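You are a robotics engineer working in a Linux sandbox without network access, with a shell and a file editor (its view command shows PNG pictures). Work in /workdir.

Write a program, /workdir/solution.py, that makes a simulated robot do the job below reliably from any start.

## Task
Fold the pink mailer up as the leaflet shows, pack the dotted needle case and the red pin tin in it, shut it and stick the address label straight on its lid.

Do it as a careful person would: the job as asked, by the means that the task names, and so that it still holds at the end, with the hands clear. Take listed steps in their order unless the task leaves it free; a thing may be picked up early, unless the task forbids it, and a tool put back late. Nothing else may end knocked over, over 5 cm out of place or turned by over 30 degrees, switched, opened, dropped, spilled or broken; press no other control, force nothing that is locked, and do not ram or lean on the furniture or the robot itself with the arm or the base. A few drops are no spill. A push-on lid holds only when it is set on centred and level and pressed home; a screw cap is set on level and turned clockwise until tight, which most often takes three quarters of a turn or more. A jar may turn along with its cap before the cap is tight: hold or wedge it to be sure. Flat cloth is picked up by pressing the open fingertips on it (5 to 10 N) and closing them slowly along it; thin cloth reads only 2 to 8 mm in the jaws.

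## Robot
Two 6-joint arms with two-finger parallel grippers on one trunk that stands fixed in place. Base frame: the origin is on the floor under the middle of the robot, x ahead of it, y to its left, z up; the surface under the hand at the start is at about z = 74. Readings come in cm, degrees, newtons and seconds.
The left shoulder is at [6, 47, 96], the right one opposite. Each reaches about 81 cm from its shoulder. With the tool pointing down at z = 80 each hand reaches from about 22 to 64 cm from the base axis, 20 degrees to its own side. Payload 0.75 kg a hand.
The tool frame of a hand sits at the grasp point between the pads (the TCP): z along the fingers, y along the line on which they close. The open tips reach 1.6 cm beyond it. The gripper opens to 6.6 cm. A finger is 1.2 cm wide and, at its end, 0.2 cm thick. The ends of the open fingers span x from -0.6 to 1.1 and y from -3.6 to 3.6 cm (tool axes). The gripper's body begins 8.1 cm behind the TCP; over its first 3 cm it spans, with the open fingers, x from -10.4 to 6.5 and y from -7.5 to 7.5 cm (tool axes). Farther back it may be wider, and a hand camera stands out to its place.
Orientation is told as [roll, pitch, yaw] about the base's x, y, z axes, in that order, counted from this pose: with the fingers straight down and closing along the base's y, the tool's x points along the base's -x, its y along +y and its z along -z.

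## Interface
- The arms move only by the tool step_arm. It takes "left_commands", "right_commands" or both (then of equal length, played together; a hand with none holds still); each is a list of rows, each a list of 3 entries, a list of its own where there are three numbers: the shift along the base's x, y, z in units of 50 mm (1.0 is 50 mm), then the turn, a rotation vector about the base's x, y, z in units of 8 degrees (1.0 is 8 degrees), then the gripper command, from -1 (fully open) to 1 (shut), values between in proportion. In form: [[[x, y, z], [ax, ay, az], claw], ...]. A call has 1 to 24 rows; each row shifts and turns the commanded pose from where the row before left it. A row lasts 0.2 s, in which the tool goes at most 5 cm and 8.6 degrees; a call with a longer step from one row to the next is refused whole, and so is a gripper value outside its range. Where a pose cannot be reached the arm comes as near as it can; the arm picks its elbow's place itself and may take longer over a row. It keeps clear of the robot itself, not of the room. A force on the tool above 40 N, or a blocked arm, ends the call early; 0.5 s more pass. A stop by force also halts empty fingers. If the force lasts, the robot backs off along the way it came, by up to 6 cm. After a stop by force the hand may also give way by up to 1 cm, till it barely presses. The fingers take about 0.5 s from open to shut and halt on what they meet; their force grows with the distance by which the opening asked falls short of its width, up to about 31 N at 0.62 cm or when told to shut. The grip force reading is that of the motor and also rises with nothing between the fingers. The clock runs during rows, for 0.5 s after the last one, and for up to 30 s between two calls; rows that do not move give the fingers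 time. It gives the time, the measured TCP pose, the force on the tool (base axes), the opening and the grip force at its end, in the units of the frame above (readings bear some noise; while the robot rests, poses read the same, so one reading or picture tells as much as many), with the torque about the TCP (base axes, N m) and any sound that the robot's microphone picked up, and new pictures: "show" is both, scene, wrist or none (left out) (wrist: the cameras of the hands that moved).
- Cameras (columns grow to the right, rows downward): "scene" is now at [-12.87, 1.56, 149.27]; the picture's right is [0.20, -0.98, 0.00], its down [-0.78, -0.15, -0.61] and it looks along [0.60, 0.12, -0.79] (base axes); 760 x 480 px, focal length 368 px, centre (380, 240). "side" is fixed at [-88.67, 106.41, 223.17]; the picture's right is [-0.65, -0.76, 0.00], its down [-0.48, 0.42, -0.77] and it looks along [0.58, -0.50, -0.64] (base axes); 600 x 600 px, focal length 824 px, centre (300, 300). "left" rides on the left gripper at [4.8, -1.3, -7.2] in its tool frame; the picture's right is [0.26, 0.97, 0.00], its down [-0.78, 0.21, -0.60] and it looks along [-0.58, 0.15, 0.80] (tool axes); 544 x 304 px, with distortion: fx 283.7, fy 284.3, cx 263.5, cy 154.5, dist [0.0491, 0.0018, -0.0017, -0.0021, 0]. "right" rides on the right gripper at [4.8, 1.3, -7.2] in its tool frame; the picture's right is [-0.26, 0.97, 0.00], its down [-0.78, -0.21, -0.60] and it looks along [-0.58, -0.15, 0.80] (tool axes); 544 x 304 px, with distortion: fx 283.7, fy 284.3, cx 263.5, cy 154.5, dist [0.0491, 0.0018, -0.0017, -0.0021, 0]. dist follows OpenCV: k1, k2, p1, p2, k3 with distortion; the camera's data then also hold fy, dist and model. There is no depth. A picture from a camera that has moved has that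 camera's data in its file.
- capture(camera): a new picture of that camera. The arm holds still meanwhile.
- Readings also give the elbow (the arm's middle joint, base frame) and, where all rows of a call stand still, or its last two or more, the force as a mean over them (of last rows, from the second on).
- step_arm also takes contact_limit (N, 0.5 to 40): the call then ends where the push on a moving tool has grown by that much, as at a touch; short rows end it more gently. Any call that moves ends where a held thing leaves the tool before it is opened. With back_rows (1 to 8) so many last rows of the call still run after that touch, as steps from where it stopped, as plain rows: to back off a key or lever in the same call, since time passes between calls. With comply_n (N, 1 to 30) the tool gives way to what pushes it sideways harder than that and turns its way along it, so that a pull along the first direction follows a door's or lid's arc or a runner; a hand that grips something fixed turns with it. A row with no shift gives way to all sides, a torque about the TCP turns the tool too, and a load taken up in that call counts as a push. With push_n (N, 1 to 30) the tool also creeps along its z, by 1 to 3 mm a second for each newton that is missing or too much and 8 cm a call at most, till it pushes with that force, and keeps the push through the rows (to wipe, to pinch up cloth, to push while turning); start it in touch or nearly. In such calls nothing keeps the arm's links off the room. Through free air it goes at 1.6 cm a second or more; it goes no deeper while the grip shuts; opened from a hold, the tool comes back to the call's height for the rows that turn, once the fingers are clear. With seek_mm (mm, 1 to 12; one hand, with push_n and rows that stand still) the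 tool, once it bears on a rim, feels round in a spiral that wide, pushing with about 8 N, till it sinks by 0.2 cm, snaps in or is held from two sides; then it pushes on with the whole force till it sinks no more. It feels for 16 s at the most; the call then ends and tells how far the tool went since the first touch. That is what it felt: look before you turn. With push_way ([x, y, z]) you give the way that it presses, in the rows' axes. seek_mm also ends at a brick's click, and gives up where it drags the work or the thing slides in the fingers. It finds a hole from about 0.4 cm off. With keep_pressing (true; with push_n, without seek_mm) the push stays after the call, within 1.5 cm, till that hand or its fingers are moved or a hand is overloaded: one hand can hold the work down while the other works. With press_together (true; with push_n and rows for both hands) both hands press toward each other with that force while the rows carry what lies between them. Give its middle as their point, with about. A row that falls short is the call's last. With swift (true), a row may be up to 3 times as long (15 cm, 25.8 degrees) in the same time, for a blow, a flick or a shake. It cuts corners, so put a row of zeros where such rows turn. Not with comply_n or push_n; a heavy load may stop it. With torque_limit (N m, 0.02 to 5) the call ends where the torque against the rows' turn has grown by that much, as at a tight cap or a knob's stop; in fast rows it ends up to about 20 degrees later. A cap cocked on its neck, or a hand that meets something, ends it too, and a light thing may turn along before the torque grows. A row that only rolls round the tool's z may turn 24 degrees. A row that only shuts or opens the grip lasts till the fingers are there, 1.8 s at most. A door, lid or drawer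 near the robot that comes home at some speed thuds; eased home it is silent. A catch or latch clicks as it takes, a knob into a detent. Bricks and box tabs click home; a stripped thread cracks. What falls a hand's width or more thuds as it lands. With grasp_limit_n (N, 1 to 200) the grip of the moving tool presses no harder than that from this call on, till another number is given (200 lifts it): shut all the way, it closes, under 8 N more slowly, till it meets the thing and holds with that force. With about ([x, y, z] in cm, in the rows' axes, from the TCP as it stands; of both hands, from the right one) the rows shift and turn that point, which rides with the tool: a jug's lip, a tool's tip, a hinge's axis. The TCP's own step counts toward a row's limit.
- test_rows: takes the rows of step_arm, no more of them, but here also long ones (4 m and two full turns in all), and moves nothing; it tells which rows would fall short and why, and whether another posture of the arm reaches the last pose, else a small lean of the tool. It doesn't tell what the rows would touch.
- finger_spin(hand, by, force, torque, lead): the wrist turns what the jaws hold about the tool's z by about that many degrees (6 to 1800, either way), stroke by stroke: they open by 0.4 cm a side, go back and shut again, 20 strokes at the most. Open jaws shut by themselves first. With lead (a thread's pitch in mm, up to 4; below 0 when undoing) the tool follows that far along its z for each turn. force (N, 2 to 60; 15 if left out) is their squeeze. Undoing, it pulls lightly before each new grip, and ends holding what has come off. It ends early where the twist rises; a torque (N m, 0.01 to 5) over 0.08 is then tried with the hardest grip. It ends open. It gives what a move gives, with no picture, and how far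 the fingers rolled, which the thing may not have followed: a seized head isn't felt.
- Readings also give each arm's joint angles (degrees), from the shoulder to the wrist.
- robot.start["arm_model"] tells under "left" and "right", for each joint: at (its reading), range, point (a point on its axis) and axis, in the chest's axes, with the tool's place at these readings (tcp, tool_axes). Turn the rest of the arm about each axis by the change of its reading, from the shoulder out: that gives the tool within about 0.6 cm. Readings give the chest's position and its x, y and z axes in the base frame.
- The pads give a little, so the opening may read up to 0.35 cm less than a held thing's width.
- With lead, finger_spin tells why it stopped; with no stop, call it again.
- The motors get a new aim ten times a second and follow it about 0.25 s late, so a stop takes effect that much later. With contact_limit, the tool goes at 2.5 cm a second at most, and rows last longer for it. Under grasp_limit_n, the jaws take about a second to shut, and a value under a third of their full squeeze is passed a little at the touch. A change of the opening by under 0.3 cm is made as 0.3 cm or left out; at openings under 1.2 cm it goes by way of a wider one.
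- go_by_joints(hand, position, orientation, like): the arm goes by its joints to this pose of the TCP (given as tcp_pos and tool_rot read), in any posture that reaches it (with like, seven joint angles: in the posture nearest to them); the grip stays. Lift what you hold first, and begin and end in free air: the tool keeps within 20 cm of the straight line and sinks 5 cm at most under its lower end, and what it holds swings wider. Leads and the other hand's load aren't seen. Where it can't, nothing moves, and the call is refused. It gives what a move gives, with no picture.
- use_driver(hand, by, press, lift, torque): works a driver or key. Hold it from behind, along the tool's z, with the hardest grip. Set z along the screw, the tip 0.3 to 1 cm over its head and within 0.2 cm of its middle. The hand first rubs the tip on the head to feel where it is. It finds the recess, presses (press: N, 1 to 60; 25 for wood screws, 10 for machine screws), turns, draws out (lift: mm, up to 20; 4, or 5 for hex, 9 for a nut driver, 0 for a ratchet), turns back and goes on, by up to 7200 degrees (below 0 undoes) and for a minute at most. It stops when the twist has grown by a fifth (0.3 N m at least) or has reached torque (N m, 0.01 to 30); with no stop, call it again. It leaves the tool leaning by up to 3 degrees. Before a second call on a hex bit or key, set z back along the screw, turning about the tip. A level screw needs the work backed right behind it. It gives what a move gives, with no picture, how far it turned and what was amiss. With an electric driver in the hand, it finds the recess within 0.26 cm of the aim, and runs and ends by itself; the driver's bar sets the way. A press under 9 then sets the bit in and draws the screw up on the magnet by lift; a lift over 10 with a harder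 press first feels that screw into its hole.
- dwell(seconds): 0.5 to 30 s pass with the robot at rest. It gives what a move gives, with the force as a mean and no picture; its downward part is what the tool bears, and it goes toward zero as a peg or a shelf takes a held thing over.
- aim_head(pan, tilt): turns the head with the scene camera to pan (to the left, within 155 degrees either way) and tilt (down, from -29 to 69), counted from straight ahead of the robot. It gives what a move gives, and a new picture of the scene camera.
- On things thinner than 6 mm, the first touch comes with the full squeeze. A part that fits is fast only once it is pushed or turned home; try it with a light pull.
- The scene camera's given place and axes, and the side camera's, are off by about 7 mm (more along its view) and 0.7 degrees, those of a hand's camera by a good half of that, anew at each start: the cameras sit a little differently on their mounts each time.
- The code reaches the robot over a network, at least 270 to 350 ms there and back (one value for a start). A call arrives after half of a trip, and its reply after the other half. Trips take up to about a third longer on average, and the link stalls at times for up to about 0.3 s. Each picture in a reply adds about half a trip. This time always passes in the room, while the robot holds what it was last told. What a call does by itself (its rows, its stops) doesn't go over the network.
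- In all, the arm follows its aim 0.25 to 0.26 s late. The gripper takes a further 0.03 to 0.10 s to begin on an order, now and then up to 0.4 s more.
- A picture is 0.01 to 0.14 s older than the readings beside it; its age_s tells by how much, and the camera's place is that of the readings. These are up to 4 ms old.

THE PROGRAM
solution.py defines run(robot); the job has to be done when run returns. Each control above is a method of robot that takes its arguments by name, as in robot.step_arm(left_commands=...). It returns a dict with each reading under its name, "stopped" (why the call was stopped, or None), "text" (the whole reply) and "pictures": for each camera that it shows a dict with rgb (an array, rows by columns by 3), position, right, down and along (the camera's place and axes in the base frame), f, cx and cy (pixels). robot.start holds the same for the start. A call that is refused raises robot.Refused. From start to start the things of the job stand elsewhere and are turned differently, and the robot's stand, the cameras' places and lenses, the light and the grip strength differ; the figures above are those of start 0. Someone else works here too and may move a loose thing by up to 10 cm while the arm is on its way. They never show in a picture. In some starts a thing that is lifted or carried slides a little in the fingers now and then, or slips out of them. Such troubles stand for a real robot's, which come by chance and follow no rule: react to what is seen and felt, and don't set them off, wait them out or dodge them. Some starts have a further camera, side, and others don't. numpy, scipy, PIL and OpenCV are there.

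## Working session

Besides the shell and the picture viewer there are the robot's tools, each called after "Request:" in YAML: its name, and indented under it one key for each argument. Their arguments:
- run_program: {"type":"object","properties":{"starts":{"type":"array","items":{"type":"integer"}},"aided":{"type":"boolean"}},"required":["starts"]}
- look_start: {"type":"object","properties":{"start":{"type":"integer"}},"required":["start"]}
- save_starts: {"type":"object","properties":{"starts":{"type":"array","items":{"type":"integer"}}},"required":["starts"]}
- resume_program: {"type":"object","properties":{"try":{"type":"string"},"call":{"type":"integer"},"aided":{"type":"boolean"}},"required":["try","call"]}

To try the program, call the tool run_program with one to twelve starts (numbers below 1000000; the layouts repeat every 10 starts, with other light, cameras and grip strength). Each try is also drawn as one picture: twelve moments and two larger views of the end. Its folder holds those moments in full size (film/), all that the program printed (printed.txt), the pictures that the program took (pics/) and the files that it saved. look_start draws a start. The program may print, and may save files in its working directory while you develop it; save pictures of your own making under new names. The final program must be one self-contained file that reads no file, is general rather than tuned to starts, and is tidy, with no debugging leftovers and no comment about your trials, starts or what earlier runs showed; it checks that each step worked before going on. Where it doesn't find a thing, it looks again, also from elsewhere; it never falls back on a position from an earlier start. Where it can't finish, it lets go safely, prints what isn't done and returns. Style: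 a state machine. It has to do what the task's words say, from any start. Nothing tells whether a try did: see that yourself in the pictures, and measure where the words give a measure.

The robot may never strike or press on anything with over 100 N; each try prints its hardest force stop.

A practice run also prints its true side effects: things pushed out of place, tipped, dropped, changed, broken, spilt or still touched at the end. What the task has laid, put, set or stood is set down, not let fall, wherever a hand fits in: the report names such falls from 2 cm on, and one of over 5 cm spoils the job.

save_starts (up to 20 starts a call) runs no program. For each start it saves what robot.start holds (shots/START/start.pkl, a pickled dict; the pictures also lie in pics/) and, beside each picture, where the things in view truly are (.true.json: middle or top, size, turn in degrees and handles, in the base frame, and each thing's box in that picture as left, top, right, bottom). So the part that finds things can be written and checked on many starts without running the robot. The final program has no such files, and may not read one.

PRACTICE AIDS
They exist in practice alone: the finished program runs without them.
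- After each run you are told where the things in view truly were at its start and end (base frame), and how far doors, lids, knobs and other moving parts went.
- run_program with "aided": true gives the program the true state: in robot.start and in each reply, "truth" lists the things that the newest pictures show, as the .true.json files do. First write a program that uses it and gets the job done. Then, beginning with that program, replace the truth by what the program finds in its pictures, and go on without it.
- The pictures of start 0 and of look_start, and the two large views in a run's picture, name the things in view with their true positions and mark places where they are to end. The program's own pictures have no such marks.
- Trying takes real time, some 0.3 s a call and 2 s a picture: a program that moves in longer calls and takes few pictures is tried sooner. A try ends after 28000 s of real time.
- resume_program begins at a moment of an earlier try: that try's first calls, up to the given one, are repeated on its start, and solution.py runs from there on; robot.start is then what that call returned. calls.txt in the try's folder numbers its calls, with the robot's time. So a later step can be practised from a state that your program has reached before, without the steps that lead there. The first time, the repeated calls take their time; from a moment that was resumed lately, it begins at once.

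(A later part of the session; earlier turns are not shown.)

View /workdir/tmp/m0.png

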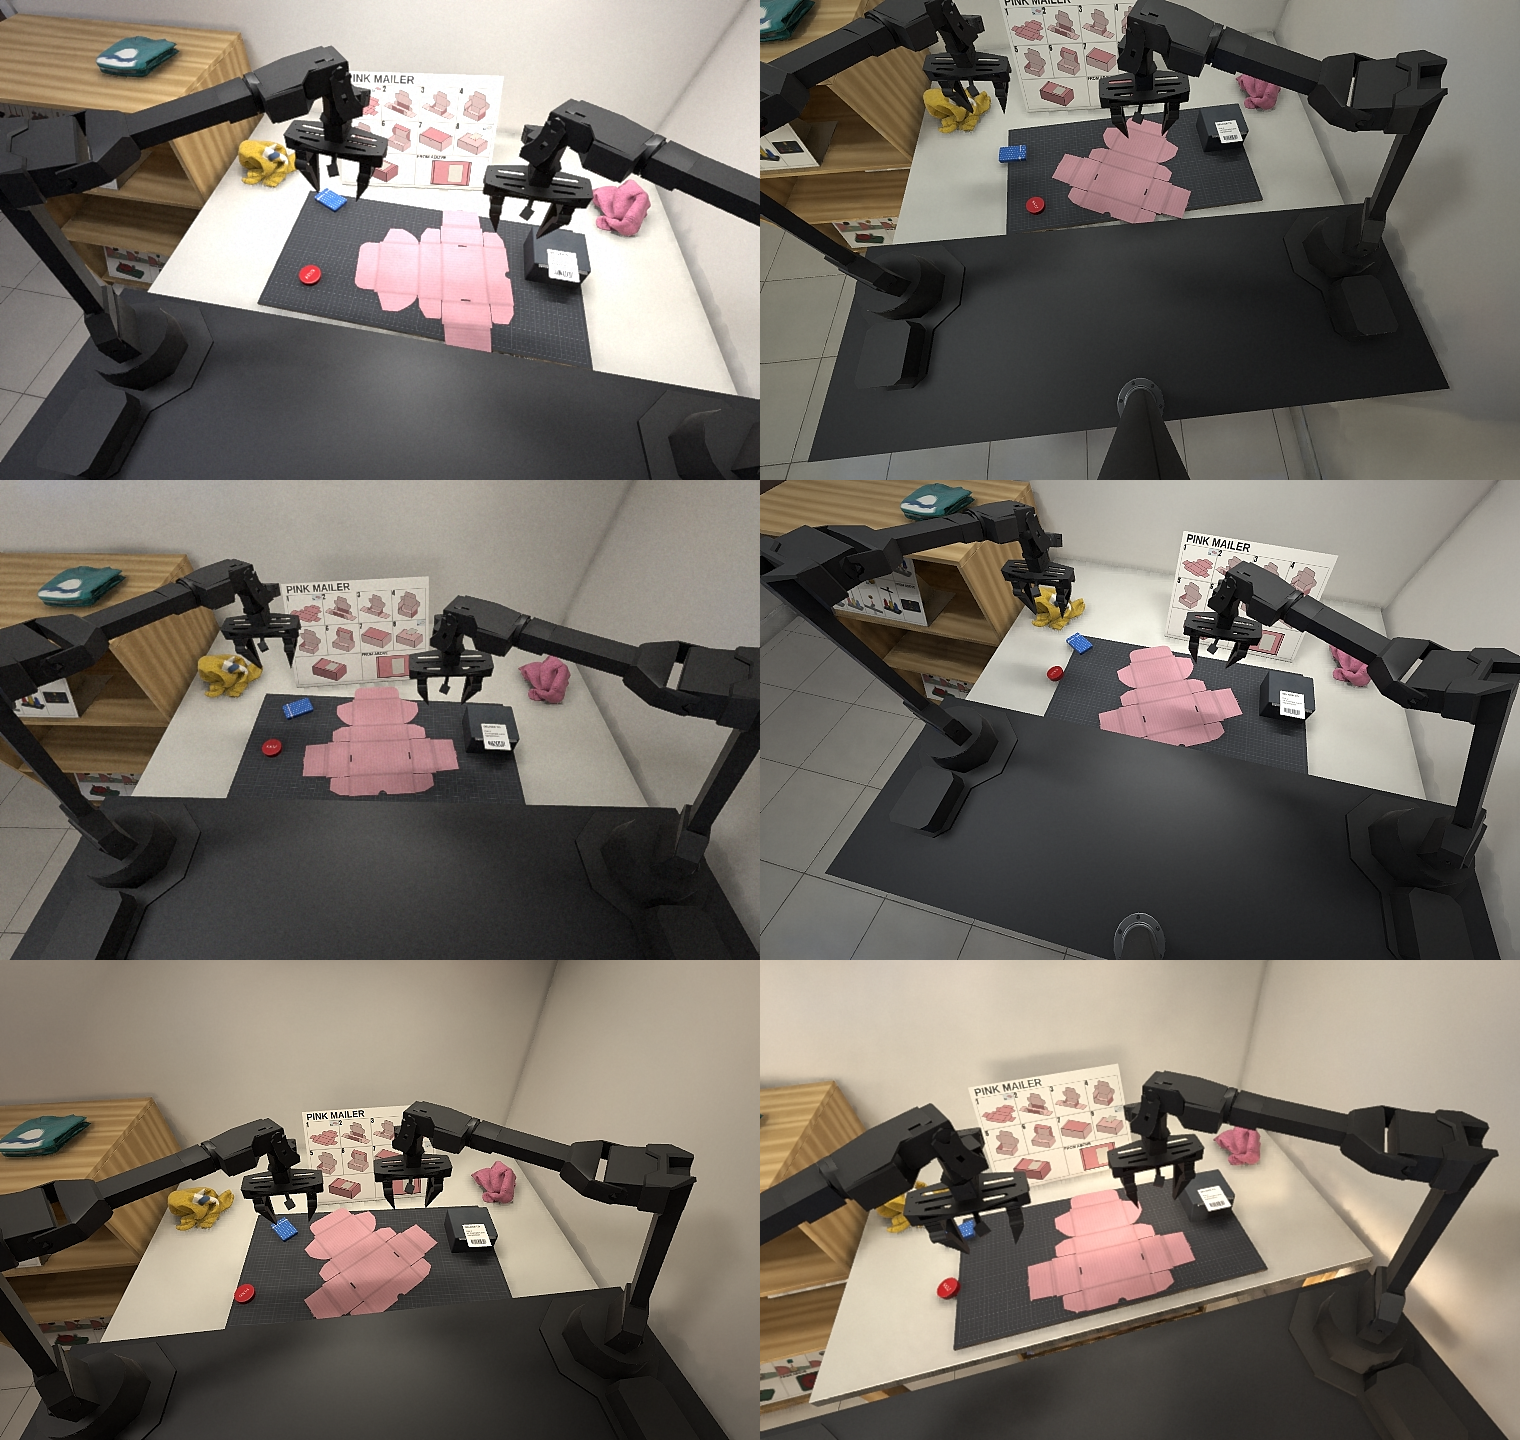

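View /workdir/tmp/m1.png

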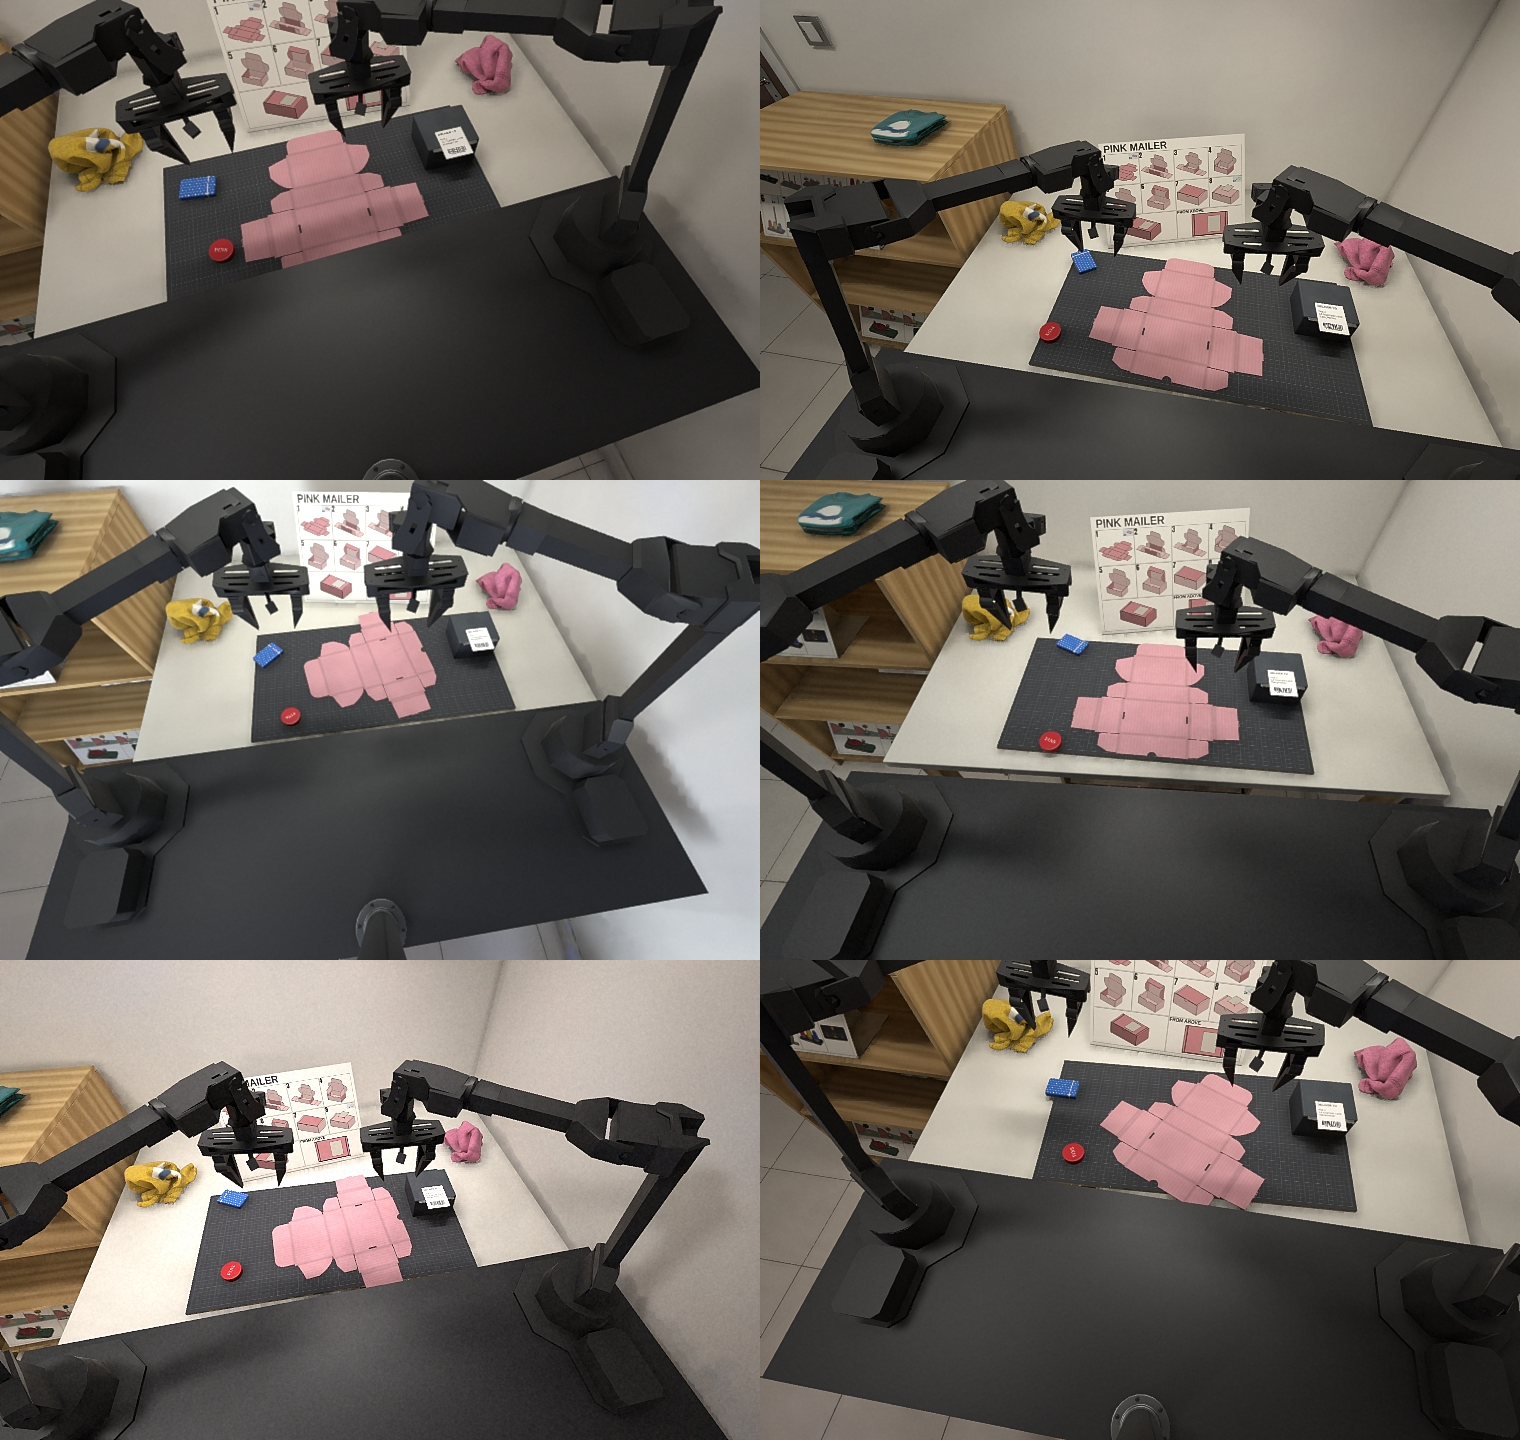

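```bash
cd /workdir; python3 -c "
import json,glob,pickle
for s in range(20):
    T={}
    for f in glob.glob(f'shots/{s}/pics/*.true.json'):
        for t in json.load(open(f))['things']: T[t['name']]=t
    d=pickle.load(open(f'shots/{s}/start.pkl','rb'))
    print(s,list(d['pictures']),d['pictures']['scene']['position'],d['pictures']['scene']['f'],d['head pan, tilt'],d['left_tcp_pos'],d['right_tcp_pos'], d['chest position'])
    for n in ['pink mailer','dotted needle case','red pin tin','address label','label feeder','black project board']:
        if n in T: print('    ',n,T[n]['centre'],T[n]['size'],T[n]['yaw'])
"; python3 -c "
import json,glob,pickle
for s in [2,7]:
    T={}
    for f in glob.glob(f'/workdir/shots/{s}/pics/*.true.json'):
        for t in json.load(open(f))['things']: T[t['name']]=t
    for t in T.values(): print(t)
"
```

```text
0 ['scene', 'right', 'left', 'side'] [-12.87   1.56 149.27] 367.9 [11.3, 52.2] [31.5, 16.04, 105.98] [32.4, -13.93, 101.99] [0.0, 0.0, 96.0]
     pink mailer [40.1, -9.2, 75.0] [16.6, 10.3, 0.3] 5.0
     dotted needle case [56.9, 28.1, 75.7] [8.0, 5.2, 1.6] 62.0
     red pin tin [32.0, 26.2, 75.7] [5.0, 5.0, 1.6] -23.0
     address label [40.8, -29.2, 82.4] [6.0, 7.5, 0.0] -91.0
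     label feeder [45.3, -29.3, 78.6] [12.0, 11.8, 7.5] -91.0
     black project board [41.0, -0.2, 74.4] [72.0, 37.0, 0.9] -91.0
1 ['scene', 'right', 'left', 'side'] [-14.54  -0.64 147.49] 298.9 [-6.0, 66.6] [41.31, 27.78, 99.66] [28.21, -5.8, 103.49] [0.01, 0.0, 96.01]
     pink mailer [34.7, 0.2, 75.0] [16.6, 10.3, 0.3] -115.0
     dotted needle case [48.3, 31.8, 75.7] [8.0, 5.2, 1.6] -90.0
     red pin tin [29.6, 24.2, 75.7] [5.0, 5.0, 1.6] 29.0
     address label [44.5, -31.7, 82.4] [6.0, 7.5, 0.0] -87.0
2 ['scene', 'right', 'left', 'side'] [-12.55   0.19 149.48] 329.4 [1.4, 50.7] [42.58, 25.58, 100.35] [33.21, -11.63, 99.34] [-0.01, 0.01, 96.0]
     pink mailer [34.0, 1.7, 75.0] [16.6, 10.3, 0.3] -86.0
     dotted needle case [49.6, 26.1, 75.7] [8.0, 5.2, 1.6] 117.0
     red pin tin [35.7, 30.5, 75.7] [5.0, 5.0, 1.6] 91.0
     address label [36.1, -26.8, 82.4] [6.0, 7.5, 0.0] -92.0
     label feeder [40.6, -27.0, 78.6] [12.0, 11.8, 7.5] -92.0
     black project board [36.6, 2.2, 74.4] [72.0, 37.0, 0.9] -92.0
3 ['scene', 'right', 'left', 'side'] [-13.86   1.63 148.21] 296.0 [13.4, 60.3] [38.7, 36.61, 98.27] [34.98, -3.76, 95.77] [-0.01, 0.0, 96.01]
     pink mailer [31.0, 3.3, 75.0] [16.6, 10.3, 0.3] -63.0
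     dotted needle case [49.7, 36.8, 75.7] [8.0, 5.2, 1.6] 57.0
     red pin tin [36.6, 40.0, 75.3] [5.0, 5.0, 1.6] -25.0
     address label [36.9, -27.0, 82.4] [6.0, 7.5, 0.0] -90.0
     black project board [36.1, 2.0, 74.4] [72.0, 37.0, 0.9] -90.0
4 ['scene', 'right', 'left', 'side'] [-12.07  -0.95 150.27] 312.0 [-6.3, 45.3] [32.85, 12.87, 100.66] [33.17, -11.98, 101.99] [-0.01, 0.0, 95.98]
     pink mailer [33.8, -4.3, 75.0] [16.6, 10.3, 0.3] -57.0
     dotted needle case [50.6, 22.1, 75.7] [8.0, 5.2, 1.6] 36.0
     red pin tin [29.9, 30.0, 75.7] [5.0, 5.0, 1.6] 141.0
     address label [36.9, -32.4, 82.4] [6.0, 7.5, 0.0] -93.0
     black project board [37.9, -3.4, 74.4] [72.0, 37.0, 0.9] -93.0
5 ['scene', 'right', 'left', 'side'] [-12.42  -2.37 150.17] 368.3 [-16.0, 46.0] [26.74, 11.01, 107.27] [31.16, -16.67, 104.59] [-0.0, 0.0, 96.01]
     pink mailer [39.4, -9.0, 75.0] [16.6, 10.3, 0.3] -90.0
     dotted needle case [58.7, 27.3, 75.7] [8.0, 5.2, 1.6] 93.0
     red pin tin [42.6, 28.8, 75.3] [5.0, 5.0, 1.6] 34.0
     address label [47.1, -37.9, 82.4] [6.0, 7.5, 0.0] -90.0
     black project board [46.4, -8.9, 74.4] [72.0, 37.0, 0.9] -90.0
6 ['scene', 'right', 'left', 'side'] [-14.29  -1.95 147.9 ] 386.5 [-16.9, 62.9] [32.69, 13.22, 101.16] [33.04, -12.31, 98.28] [-0.01, -0.01, 96.01]
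     pink mailer [29.6, -3.6, 75.0] [16.6, 10.3, 0.3] -91.0
     dotted needle case [46.8, 23.9, 75.7] [8.0, 5.2, 1.6] -99.0
     red pin tin [29.1, 20.5, 75.7] [5.0, 5.0, 1.6] -108.0
     address label [36.5, -32.8, 82.4] [6.0, 7.5, 0.0] -91.0
     black project board [36.6, -3.7, 74.4] [72.0, 37.0, 0.9] -91.0
7 ['scene', 'right', 'left', 'side'] [-12.     1.49 150.52] 366.7 [9.7, 43.7] [37.48, 18.25, 100.16] [32.73, -12.99, 101.96] [-0.0, 0.0, 95.99]
     pink mailer [34.7, 1.0, 75.0] [16.6, 10.3, 0.3] -95.0
     dotted needle case [54.7, 28.7, 75.7] [8.0, 5.2, 1.6] 35.0
     red pin tin [31.1, 30.2, 75.7] [5.0, 5.0, 1.6] 161.0
     address label [40.8, -32.6, 82.4] [6.0, 7.5, 0.0] -91.0
     black project board [40.9, -3.6, 74.4] [72.0, 37.0, 0.9] -91.0
8 ['scene', 'right', 'left', 'side'] [-14.03  -1.03 147.95] 303.3 [-8.7, 62.5] [32.98, 12.64, 104.71] [26.09, -12.42, 108.68] [-0.0, -0.0, 96.01]
     pink mailer [44.4, -12.6, 75.0] [16.6, 10.3, 0.3] 10.0
     dotted needle case [50.4, 23.7, 75.7] [8.0, 5.2, 1.6] -48.0
     red pin tin [28.3, 17.2, 75.7] [5.0, 5.0, 1.6] 116.0
     address label [41.8, -37.1, 82.4] [6.0, 7.5, 0.0] -90.0
     black project board [41.3, -8.1, 74.4] [72.0, 37.0, 0.9] -90.0
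9 ['scene', 'right', 'left', 'side'] [-12.94   0.46 149.01] 372.9 [3.4, 54.2] [34.9, 22.99, 107.8] [34.02, -9.19, 101.17] [-0.0, -0.0, 95.99]
     pink mailer [40.2, 1.2, 75.0] [16.6, 10.3, 0.3] -92.0
     dotted needle case [63.4, 25.4, 75.7] [8.0, 5.2, 1.6] -116.0
     red pin tin [31.4, 24.9, 75.7] [5.0, 5.0, 1.6] -109.0
     address label [46.9, -28.0, 82.4] [6.0, 7.5, 0.0] -92.0
     black project board [47.2, 1.0, 74.4] [72.0, 37.0, 0.9] -92.0
10 ['scene', 'right', 'left', 'side'] [-12.68  -1.72 149.55] 318.9 [-12.1, 50.2] [33.44, 11.15, 104.79] [31.67, -15.56, 103.87] [0.0, 0.0, 95.99]
     pink mailer [40.1, -9.2, 75.0] [16.6, 10.3, 0.3] 5.0
     dotted needle case [56.9, 28.1, 75.7] [8.0, 5.2, 1.6] 62.0
     red pin tin [32.0, 26.2, 75.7] [5.0, 5.0, 1.6] -23.0
     address label [40.8, -29.2, 82.4] [6.0, 7.5, 0.0] -91.0
     label feeder [45.3, -29.3, 78.6] [12.0, 11.8, 7.5] -91.0
11 ['scene', 'right', 'left', 'side'] [-14.19   1.15 147.83] 373.3 [10.0, 63.5] [42.05, 27.43, 100.06] [33.59, -10.54, 101.23] [-0.02, 0.01, 96.01]
     pink mailer [34.7, 0.2, 75.0] [16.6, 10.3, 0.3] -115.0
     dotted needle case [48.3, 31.8, 75.7] [8.0, 5.2, 1.6] -90.0
     red pin tin [29.6, 24.2, 75.7] [5.0, 5.0, 1.6] 29.0
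     address label [44.5, -31.7, 82.4] [6.0, 7.5, 0.0] -87.0
     black project board [42.4, -2.7, 74.4] [72.0, 37.0, 0.9] -87.0
12 ['scene', 'right', 'left', 'side'] [-13.92  -0.6  147.99] 388.2 [-5.0, 62.1] [33.53, 24.91, 107.07] [34.3, -8.0, 102.88] [0.0, 0.01, 95.99]
     pink mailer [34.0, 1.7, 75.0] [16.6, 10.3, 0.3] -86.0
     dotted needle case [49.6, 26.2, 75.7] [8.0, 5.2, 1.6] 117.0
     red pin tin [35.7, 30.5, 75.7] [5.0, 5.0, 1.6] 91.0
     address label [36.1, -26.8, 82.4] [6.0, 7.5, 0.0] -92.0
     label feeder [40.6, -26.9, 78.6] [12.0, 11.8, 7.5] -92.0
     black project board [36.6, 2.2, 74.4] [72.0, 37.0, 0.9] -92.0
13 ['scene', 'right', 'left', 'side'] [-12.85   0.92 149.17] 291.1 [6.7, 53.0] [33.84, 24.55, 108.94] [34.71, -5.75, 95.82] [0.01, 0.0, 96.01]
     pink mailer [31.0, 3.3, 75.0] [16.6, 10.3, 0.3] -63.0
     dotted needle case [49.7, 36.8, 75.7] [8.0, 5.2, 1.6] 57.0
     red pin tin [36.6, 40.0, 75.3] [5.0, 5.0, 1.6] -25.0
     address label [36.9, -27.0, 82.4] [6.0, 7.5, 0.0] -90.0
     label feeder [41.4, -27.0, 78.6] [12.0, 11.8, 7.5] -90.0
     black project board [36.1, 2.0, 74.4] [72.0, 37.0, 0.9] -90.0
14 ['scene', 'right', 'left', 'side'] [-12.8   -0.46 149.18] 323.6 [-3.3, 52.9] [26.2, 12.31, 108.67] [33.56, -10.8, 101.33] [0.02, -0.01, 96.01]
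     pink mailer [33.8, -4.3, 75.0] [16.6, 10.3, 0.3] -57.0
     dotted needle case [50.6, 22.1, 75.7] [8.0, 5.2, 1.6] 36.0
     red pin tin [29.9, 30.0, 75.7] [5.0, 5.0, 1.6] 141.0
     address label [36.9, -32.4, 82.4] [6.0, 7.5, 0.0] -93.0
     label feeder [41.4, -32.6, 78.6] [12.0, 11.8, 7.5] -93.0
     black project board [37.9, -3.4, 74.4] [72.0, 37.0, 0.9] -93.0
15 ['scene', 'right', 'left', 'side'] [-11.97  -1.28 150.53] 331.7 [-8.4, 43.7] [38.95, 14.79, 95.9] [31.19, -16.59, 105.05] [0.01, -0.01, 96.01]
     pink mailer [39.4, -9.0, 75.0] [16.6, 10.3, 0.3] -90.0
     dotted needle case [58.7, 27.3, 75.7] [8.0, 5.2, 1.6] 93.0
     red pin tin [42.6, 28.8, 75.3] [5.0, 5.0, 1.6] 34.0
     address label [47.1, -37.9, 82.4] [6.0, 7.5, 0.0] -90.0
16 ['scene', 'right', 'left', 'side'] [-12.13   0.62 150.15] 309.7 [4.1, 46.2] [37.34, 18.56, 99.52] [37.94, -17.23, 98.96] [0.01, 0.02, 96.01]
     pink mailer [29.6, -3.6, 75.0] [16.6, 10.3, 0.3] -91.0
     dotted needle case [46.8, 23.9, 75.7] [8.0, 5.2, 1.6] -99.0
     red pin tin [29.1, 20.5, 75.7] [5.0, 5.0, 1.6] -108.0
     address label [36.5, -32.8, 82.4] [6.0, 7.5, 0.0] -91.0
     label feeder [41.0, -32.9, 78.6] [12.0, 11.8, 7.5] -91.0
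17 ['scene', 'right', 'left', 'side'] [-13.65  -1.95 148.49] 341.5 [-15.5, 58.1] [34.79, 23.14, 106.71] [27.57, -8.36, 107.71] [-0.01, 0.0, 96.0]
     pink mailer [34.7, 1.0, 75.0] [16.6, 10.3, 0.3] -95.0
     dotted needle case [54.7, 28.7, 75.7] [8.0, 5.2, 1.6] 35.0
     red pin tin [31.1, 30.2, 75.7] [5.0, 5.0, 1.6] 161.0
     address label [40.8, -32.6, 82.4] [6.0, 7.5, 0.0] -91.0
18 ['scene', 'right', 'left', 'side'] [-13.61  -0.21 148.27] 339.9 [-1.7, 59.9] [33.01, 12.66, 105.02] [36.91, -19.34, 98.41] [-0.03, 0.01, 96.0]
     pink mailer [44.4, -12.6, 75.0] [16.6, 10.3, 0.3] 10.0
     dotted needle case [50.4, 23.7, 75.7] [8.0, 5.2, 1.6] -48.0
     red pin tin [28.3, 17.2, 75.7] [5.0, 5.0, 1.6] 116.0
     address label [41.8, -37.1, 82.4] [6.0, 7.5, 0.0] -90.0
     label feeder [46.4, -37.1, 78.6] [12.0, 11.8, 7.5] -90.0
     black project board [41.3, -8.1, 74.4] [72.0, 37.0, 0.9] -90.0
19 ['scene', 'right', 'left', 'side'] [-13.32   0.94 148.63] 331.1 [7.2, 57.0] [30.34, 18.22, 108.81] [32.5, -13.75, 103.33] [0.01, 0.01, 96.0]
     pink mailer [40.2, 1.2, 75.0] [16.6, 10.3, 0.3] -92.0
     dotted needle case [63.4, 25.4, 75.7] [8.0, 5.2, 1.6] -116.0
     red pin tin [31.4, 24.9, 75.7] [5.0, 5.0, 1.6] -109.0
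     address label [46.9, -28.0, 82.4] [6.0, 7.5, 0.0] -92.0
     label feeder [51.5, -28.1, 78.6] [12.0, 11.8, 7.5] -92.0
{'name': 'pink mailer', 'centre': [34.0, 1.7, 75.0], 'size': [16.6, 10.3, 0.3], 'yaw': -86.0, 'tilt': 0, 'foot_top_z': [74.9, 75.2]}
{'name': 'dotted needle case', 'centre': [49.6, 26.1, 75.7], 'size': [8.0, 5.2, 1.6], 'yaw': 117.0, 'tilt': 0, 'foot_top_z': [74.9, 76.5], 'box': [228, 46, 304, 102]}
{'name': 'pink mailer inside', 'top': [34.4, 1.7, 75.2], 'size': [12.2, 7.6], 'yaw': -86.0}
{'name': 'red pin tin', 'centre': [35.7, 30.5, 75.7], 'size': [5.0, 5.0, 1.6], 'yaw': 91.0, 'tilt': 0, 'foot_top_z': [74.9, 76.5]}
{'name': 'address label', 'centre': [36.1, -26.8, 82.4], 'size': [6.0, 7.5, 0.0], 'yaw': -92.0, 'tilt': 0, 'foot_top_z': [82.4, 82.5]}
{'name': 'pink mailer right wall top', 'centre': [35.0, -12.4, 75.0], 'moves': 'turns', 'axis': [-1.0, -0.07, 0.0], 'pivot': [35.0, -12.1, 75.0], 'now': -0.0, 'shut_open': [90.0, 0.0]}
{'name': 'pink mailer right outer wall', 'centre': [34.8, -9.4, 75.0], 'moves': 'turns', 'axis': [-1.0, -0.07, 0.0], 'pivot': [34.6, -6.6, 75.0], 'now': 0.0, 'shut_open': [90.0, 0.0]}
{'name': 'pink mailer right inner wall', 'centre': [35.3, -15.4, 75.0], 'handles': [[35.4, -17.4, 75.0]], 'moves': 'turns', 'axis': [-1.0, -0.07, 0.0], 'pivot': [35.1, -12.8, 75.0], 'now': -0.0, 'shut_open': [90.0, 0.0]}
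{'name': 'pink mailer right front ear', 'centre': [27.0, -9.1, 75.0], 'handles': [[27.5, -10.7, 75.0]], 'moves': 'turns', 'axis': [-1.0, -0.07, 0.0], 'pivot': [26.6, -6.8, 75.0], 'now': -0.0, 'shut_open': [90.0, 0.0]}
{'name': 'pink mailer right back ear', 'centre': [42.5, -7.9, 75.0], 'handles': [[42.2, -9.7, 75.0]], 'moves': 'turns', 'axis': [-1.0, -0.07, 0.0], 'pivot': [42.5, -5.7, 75.0], 'now': 0.0, 'shut_open': [90.0, 0.0]}
{'name': 'label feeder', 'centre': [40.6, -27.0, 78.6], 'size': [12.0, 11.8, 7.5], 'yaw': -92.0, 'tilt': 0, 'foot_top_z': [74.9, 82.4]}
{'name': 'pink mailer left inner wall', 'centre': [32.7, 18.8, 75.0], 'handles': [[32.6, 20.8, 75.0]], 'moves': 'turns', 'axis': [1.0, 0.07, 0.0], 'pivot': [32.9, 16.2, 75.0], 'now': -0.0, 'shut_open': [90.0, 0.0]}
{'name': 'pink mailer front wall', 'centre': [26.2, 1.1, 75.0], 'moves': 'turns', 'axis': [-0.07, 1.0, 0.0], 'pivot': [28.9, 1.3, 75.0], 'now': 0.0, 'shut_open': [90.0, 0.0]}
{'name': 'pink mailer left back ear', 'centre': [41.0, 12.5, 75.0], 'handles': [[40.5, 14.2, 75.0]], 'moves': 'turns', 'axis': [1.0, 0.07, 0.0], 'pivot': [41.4, 10.3, 75.0], 'now': 0.0, 'shut_open': [90.0, 0.0]}
{'name': 'black project board', 'centre': [36.6, 2.2, 74.4], 'size': [72.0, 37.0, 0.9], 'yaw': -92.0, 'tilt': 0, 'foot_top_z': [74.0, 74.9], 'box': [-28, -11, 416, 142]}
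{'name': 'pink mailer left wall top', 'centre': [33.0, 15.9, 75.0], 'moves': 'turns', 'axis': [1.0, 0.07, 0.0], 'pivot': [33.0, 15.5, 75.0], 'now': -0.0, 'shut_open': [90.0, 0.0]}
{'name': 'pink mailer', 'centre': [34.7, 1.0, 75.0], 'size': [16.6, 10.3, 0.3], 'yaw': -95.0, 'tilt': 0, 'foot_top_z': [74.9, 75.2], 'box': [81, -6, 175, 27]}
{'name': 'dotted needle case', 'centre': [54.7, 28.7, 75.7], 'size': [8.0, 5.2, 1.6], 'yaw': 35.0, 'tilt': 0, 'foot_top_z': [74.9, 76.5], 'box': [283, 138, 333, 191]}
{'name': 'pink mailer inside', 'top': [35.1, 1.0, 75.2], 'size': [12.2, 7.6], 'yaw': -95.0}
{'name': 'red pin tin', 'centre': [31.1, 30.2, 75.7], 'size': [5.0, 5.0, 1.6], 'yaw': 161.0, 'tilt': 0, 'foot_top_z': [74.9, 76.5], 'box': [377, -4, 421, 8]}
{'name': 'address label', 'centre': [40.8, -32.6, 82.4], 'size': [6.0, 7.5, 0.0], 'yaw': -91.0, 'tilt': 0, 'foot_top_z': [82.4, 82.5]}
{'name': 'pink mailer left inner wall', 'centre': [36.2, 18.1, 75.0], 'handles': [[36.3, 20.1, 75.0]], 'moves': 'turns', 'axis': [1.0, -0.08, 0.0], 'pivot': [35.9, 15.5, 75.0], 'now': -0.0, 'shut_open': [90.0, 0.0], 'box': [229, -3, 295, 56]}
{'name': 'pink mailer left wall top', 'centre': [35.9, 15.2, 75.0], 'moves': 'turns', 'axis': [1.0, -0.08, 0.0], 'pivot': [35.9, 14.8, 75.0], 'now': -0.0, 'shut_open': [90.0, 0.0], 'box': [223, -3, 240, 43]}
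{'name': 'pink mailer left outer wall', 'centre': [35.7, 12.1, 75.0], 'moves': 'turns', 'axis': [1.0, -0.08, 0.0], 'pivot': [35.4, 9.3, 75.0], 'now': 0.0, 'shut_open': [90.0, 0.0], 'box': [171, -3, 233, 45]}
{'name': 'pink mailer right wall top', 'centre': [33.5, -13.1, 75.0], 'moves': 'turns', 'axis': [-1.0, 0.08, 0.0], 'pivot': [33.6, -12.8, 75.0], 'now': -0.0, 'shut_open': [90.0, 0.0]}
{'name': 'pink mailer left back ear', 'centre': [43.3, 10.6, 75.0], 'handles': [[43.1, 12.3, 75.0]], 'moves': 'turns', 'axis': [1.0, -0.08, 0.0], 'pivot': [43.3, 8.3, 75.0], 'now': 0.0, 'shut_open': [90.0, 0.0], 'box': [163, 28, 212, 78]}
{'name': 'pink mailer right outer wall', 'centre': [33.8, -10.0, 75.0], 'moves': 'turns', 'axis': [-1.0, 0.08, 0.0], 'pivot': [34.0, -7.3, 75.0], 'now': 0.0, 'shut_open': [90.0, 0.0]}
{'name': 'pink mailer right inner wall', 'centre': [33.3, -16.1, 75.0], 'handles': [[33.1, -18.0, 75.0]], 'moves': 'turns', 'axis': [-1.0, 0.08, 0.0], 'pivot': [33.5, -13.4, 75.0], 'now': -0.0, 'shut_open': [90.0, 0.0]}
{'name': 'pink mailer left front ear', 'centre': [27.9, 11.9, 75.0], 'handles': [[28.4, 13.5, 75.0]], 'moves': 'turns', 'axis': [1.0, -0.08, 0.0], 'pivot': [27.5, 9.6, 75.0], 'now': -0.0, 'shut_open': [90.0, 0.0]}
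{'name': 'pink mailer right front ear', 'centre': [26.1, -8.5, 75.0], 'handles': [[26.4, -10.3, 75.0]], 'moves': 'turns', 'axis': [-1.0, 0.08, 0.0], 'pivot': [26.1, -6.3, 75.0], 'now': -0.0, 'shut_open': [90.0, 0.0]}
{'name': 'pink mailer right back ear', 'centre': [41.6, -9.8, 75.0], 'handles': [[41.1, -11.5, 75.0]], 'moves': 'turns', 'axis': [-1.0, 0.08, 0.0], 'pivot': [42.0, -7.6, 75.0], 'now': 0.0, 'shut_open': [90.0, 0.0], 'box': [-28, -11, 2, 21]}
{'name': 'black project board', 'centre': [40.9, -3.6, 74.4], 'size': [72.0, 37.0, 0.9], 'yaw': -91.0, 'tilt': 0, 'foot_top_z': [74.0, 74.9], 'box': [-28, -11, 410, 195]}
```

```bash
cd /workdir; cat > solution.py <<'EOF'
import numpy as np, time, pickle, json
from scipy.spatial.transform import Rotation as Rot
R0=np.diag([-1.,1,-1])
def rpy2R(r): return Rot.from_euler('xyz',r,degrees=True).as_matrix()@R0
def R2rpy(R): return Rot.from_matrix(R@R0.T).as_euler('xyz',degrees=True)
class A:
    def __init__(s,robot):
        s.r=robot; s.last=robot.start
        s.cmd={h:(np.array(s.last[h+'_tcp_pos']),rpy2R(s.last[h+'_tool_rot'])) for h in('left','right')}
        s.g={'left':-1,'right':-1}
    def go(s,show=None,**T):
        n=1
        for h,(p,rpy) in T.items():
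            p0,Ra=s.cmd[h]
            n=max(n,int(np.ceil(np.linalg.norm(np.array(p)-p0)/3)),int(np.ceil(np.degrees(Rot.from_matrix(rpy2R(rpy)@Ra.T).magnitude())/7)))
        kw={}
        for h,(p,rpy) in T.items():
            p0,Ra=s.cmd[h]
            d=(np.array(p)-p0)/n/5; w=np.degrees(Rot.from_matrix(rpy2R(rpy)@Ra.T).as_rotvec())/n/8
            kw[h+'_commands']=[[d.tolist(),w.tolist(),s.g[h]]]*n
            s.cmd[h]=(np.array(p,float),rpy2R(rpy))
        if show: kw['show']=show
        s.last=s.r.step_arm(**kw)
        print(T); print(s.last['text'])
def run(robot):
    print([a for a in dir(robot)])
    a=A(robot)
    a.go(left=([32,35,100],[0,0,0]),right=([32,-35,100],[0,0,0]))
    r=robot.aim_head(pan=0,tilt=50)
    print(r['text']); print(r.keys())
    print(json.dumps(r.get('truth')))
    a.go(left=([48,0,98],[0,-25,0]),show='wrist')
    a.go(left=([57,5,98],[0,-25,0]),show='wrist')
    a.go(left=([57,-7,98],[0,-25,0]),show='wrist')
    a.go(left=([54,5,88],[0,-25,0]),show='wrist')
    a.go(left=([54,-7,88],[0,-25,0]),show='wrist')
    a.go(left=([34,0,95],[0,35,0]),show='both')
    a.go(left=([32,35,100],[0,0,0]),right=([28,-25,88],[0,0,0]),show='both')
    a.go(right=([26,-25,88],[0,-25,0]),show='wrist')
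    a.go(right=([36,-25,92],[0,25,0]),show='wrist')
EOF
```

```text
(no output)
```

Request:
run_program:
  starts: [2]
  aided: true

```text
start 2: the program ran to its end; ended at 26 s after 11 calls; force stops 0; side effects: none; picture: runs/002_start2/film.png
truly, at the start (base frame, cm): pink mailer middle [34.0, 1.7, 75.0], turned -86.0 degrees; dotted needle case middle [49.6, 26.1, 75.7], turned 117.0 degrees; pink mailer inside top [34.4, 1.7, 75.2], turned -86.0 degrees; red pin tin middle [35.7, 30.5, 75.7], turned 91.0 degrees; address label middle [36.1, -26.8, 82.4], turned -92.0 degrees; pink mailer right wall top middle [35.0, -12.4, 75.0], turned to -0.0 degrees (shut 90.0, open 0.0); pink mailer right outer wall middle [34.8, -9.4, 75.0], turned to 0.0 degrees (shut 90.0, open 0.0); pink mailer right inner wall middle [35.3, -15.4, 75.0], turned to -0.0 degrees (shut 90.0, open 0.0); pink mailer right front ear middle [27.0, -9.1, 75.0], turned to -0.0 degrees (shut 90.0, open 0.0); pink mailer right back ear middle [42.5, -7.9, 75.0], turned to 0.0 degrees (shut 90.0, open 0.0); label feeder middle [40.6, -27.0, 78.6], turned -92.0 degrees; pink mailer left inner wall middle [32.7, 18.8, 75.0], turned to -0.0 degrees (shut 90.0, open 0.0); pink mailer front wall middle [26.2, 1.1, 75.0], turned to 0.0 degrees (shut 90.0, open 0.0); pink mailer left back ear middle [41.0, 12.5, 75.0], turned to 0.0 degrees (shut 90.0, open 0.0); black project board middle [36.6, 2.2, 74.4], turned -92.0 degrees; pink mailer left wall top middle [33.0, 15.9, 75.0], turned to -0.0 degrees (shut 90.0, open 0.0)
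truly, at the end (base frame, cm): pink mailer middle [34.0, 1.7, 75.0], turned -86.0 degrees; dotted needle case middle [49.6, 26.1, 75.7], turned 117.0 degrees; pink mailer inside top [34.4, 1.7, 75.2], turned -86.0 degrees; red pin tin middle [35.7, 30.5, 75.7], turned 91.0 degrees; address label middle [36.1, -26.8, 82.4], turned -92.0 degrees; label feeder middle [40.6, -27.0, 78.6], turned -92.0 degrees; pink mailer right inner wall middle [35.3, -15.4, 75.0], turned to -0.0 degrees (shut 90.0, open 0.0); pink mailer right wall top middle [35.0, -12.4, 75.0], turned to -0.0 degrees (shut 90.0, open 0.0); pink mailer right outer wall middle [34.8, -9.4, 75.0], turned to 0.0 degrees (shut 90.0, open 0.0); pink mailer right back ear middle [42.5, -7.9, 75.0], turned to 0.0 degrees (shut 90.0, open 0.0); pink mailer right front ear middle [27.0, -9.1, 75.0], turned to -0.0 degrees (shut 90.0, open 0.0); pink mailer right lid wing middle [50.3, -6.3, 75.0], turned to 0.0 degrees (shut 90.0, open 0.0); black project board middle [36.6, 2.2, 74.4], turned -92.0 degrees; pink mailer front wall middle [26.2, 1.1, 75.0], turned to 0.0 degrees (shut 90.0, open 0.0); pink mailer back wall middle [41.9, 2.3, 75.0], turned to -0.0 degrees (shut 90.0, open 0.0); pink mailer lid middle [49.6, 2.9, 75.0], turned to -0.0 degrees (shut 90.0, open 0.0)
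truly, parts that move: pink mailer right wall top turns from 90 (shut) to 0 (open) degrees: -0 at the start, -0 to -0 on the way, -0 at the end; pink mailer right outer wall turns from 90 (shut) to 0 (open) degrees: 0 at the start, 0 to 0 on the way, 0 at the end; pink mailer right inner wall turns from 90 (shut) to 0 (open) degrees: -0 at the start, -0 to -0 on the way, -0 at the end; pink mailer right front ear turns from 90 (shut) to 0 (open) degrees: -0 at the start, -0 to -0 on the way, -0 at the end; pink mailer right back ear turns from 90 (shut) to 0 (open) degrees: 0 at the start, 0 to 0 on the way, 0 at the end; pink mailer left inner wall turns from 90 (shut) to 0 (open) degrees: -0 at the start, -0 to -0 on the way, -0 at the end; pink mailer front wall turns from 90 (shut) to 0 (open) degrees: 0 at the start, 0 to 0 on the way, 0 at the end; pink mailer left back ear turns from 90 (shut) to 0 (open) degrees: 0 at the start, 0 to 0 on the way, 0 at the end
0, 0]), 'right': ([28, -25, 88], [0, 0, 0])}
t: 21.0
left_tcp_pos: [24.82, 44.03, 100.7]
left_tool_rot: [-0.7, 0.4, 0.3]
left_force: [1.6, -0.1, 0.8]
left_wrist_torque: [-0.03, 0.08, 0.04]
left_gripper_width: 6.59
left_gripper_force: 0.0
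left_joint angles: [8.2, -31.4, 0.0, 129.2, 0.7, 82.6, 8.3]
left_elbow: [-4.41, 48.51, 124.7]
right_tcp_pos: [28.02, -25.01, 88.69]
right_tool_rot: [0.6, -0.2, -0.1]
right_force: [0.3, 0.8, 1.0]
right_wrist_torque: [-0.05, 0.08, -0.03]
right_gripper_width: 6.59
right_gripper_force: 0.0
right_joint angles: [44.7, 0.8, 0.0, 124.3, 0.4, 54.4, 44.6]
right_elbow: [10.49, -42.5, 125.88]
left joints allow a turn about the tool's z of: [180.0, -160.0]
right joints allow a turn about the tool's z of: [130.0, -220.0]
chest position: [-0.01, 0.01, 96.0]
chest axes: [[1.0, 0.0, 0.0], [0.0, 1.0, 0.0], [0.0, 0.0, 1.0]]
head pan, tilt: [0.1, 50.1]
{'right': ([26, -25, 88], [0, -25, 0])}
t: 23.1
left_tcp_pos: [24.8, 44.1, 100.68]
left_tool_rot: [-0.7, 0.3, 0.1]
left_force: [1.2, 0.2, 0.6]
left_wrist_torque: [0.01, 0.07, 0.01]
left_gripper_width: 6.59
left_gripper_force: 0.1
left_joint angles: [8.0, -31.6, 0.0, 129.3, 0.7, 82.5, 8.0]
left_elbow: [-4.48, 48.52, 124.69]
right_tcp_pos: [25.97, -25.13, 88.21]
right_tool_rot: [0.1, -24.7, -0.3]
right_force: [0.6, 2.0, -0.1]
right_wrist_torque: [-0.08, 0.02, 0.0]
right_gripper_width: 6.59
right_gripper_force: 0.0
right_joint angles: [62.0, -6.5, 0.0, 138.6, -34.1, 41.1, 87.0]
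right_elbow: [7.19, -44.81, 126.48]
right joints allow a turn about the tool's z of: [80.0, -260.0]
chest position: [-0.01, 0.01, 96.0]
chest axes: [[1.0, 0.0, 0.0], [0.0, 1.0, 0.0], [0.0, 0.0, 1.0]]
head pan, tilt: [0.1, 50.1]
{'right': ([36, -25, 92], [0, 25, 0])}
t: 25.8
left_tcp_pos: [24.77, 44.11, 100.66]
left_tool_rot: [-0.7, 0.3, 0.1]
left_force: [1.1, -0.4, 0.3]
left_wrist_torque: [-0.01, 0.1, 0.03]
left_gripper_width: 6.59
left_gripper_force: 0.1
left_joint angles: [8.0, -31.6, 0.0, 129.4, 0.7, 82.5, 8.0]
left_elbow: [-4.59, 48.51, 124.69]
right_tcp_pos: [35.86, -25.12, 92.15]
right_tool_rot: [0.1, 24.7, -0.4]
right_force: [-2.4, -0.9, -1.3]
right_wrist_torque: [-0.06, 0.0, 0.01]
right_gripper_width: 6.59
right_gripper_force: 0.1
right_joint angles: [29.7, 21.0, 0.0, 91.7, 12.2, 89.1, 27.5]
right_elbow: [20.2, -38.9, 121.89]
right joints allow a turn about the tool's z of: [140.0, -200.0]
chest position: [-0.01, 0.01, 96.0]
chest axes: [[1.0, 0.0, 0.0], [0.0, 1.0, 0.0], [0.0, 0.0, 1.0]]
head pan, tilt: [0.1, 50.1]
```

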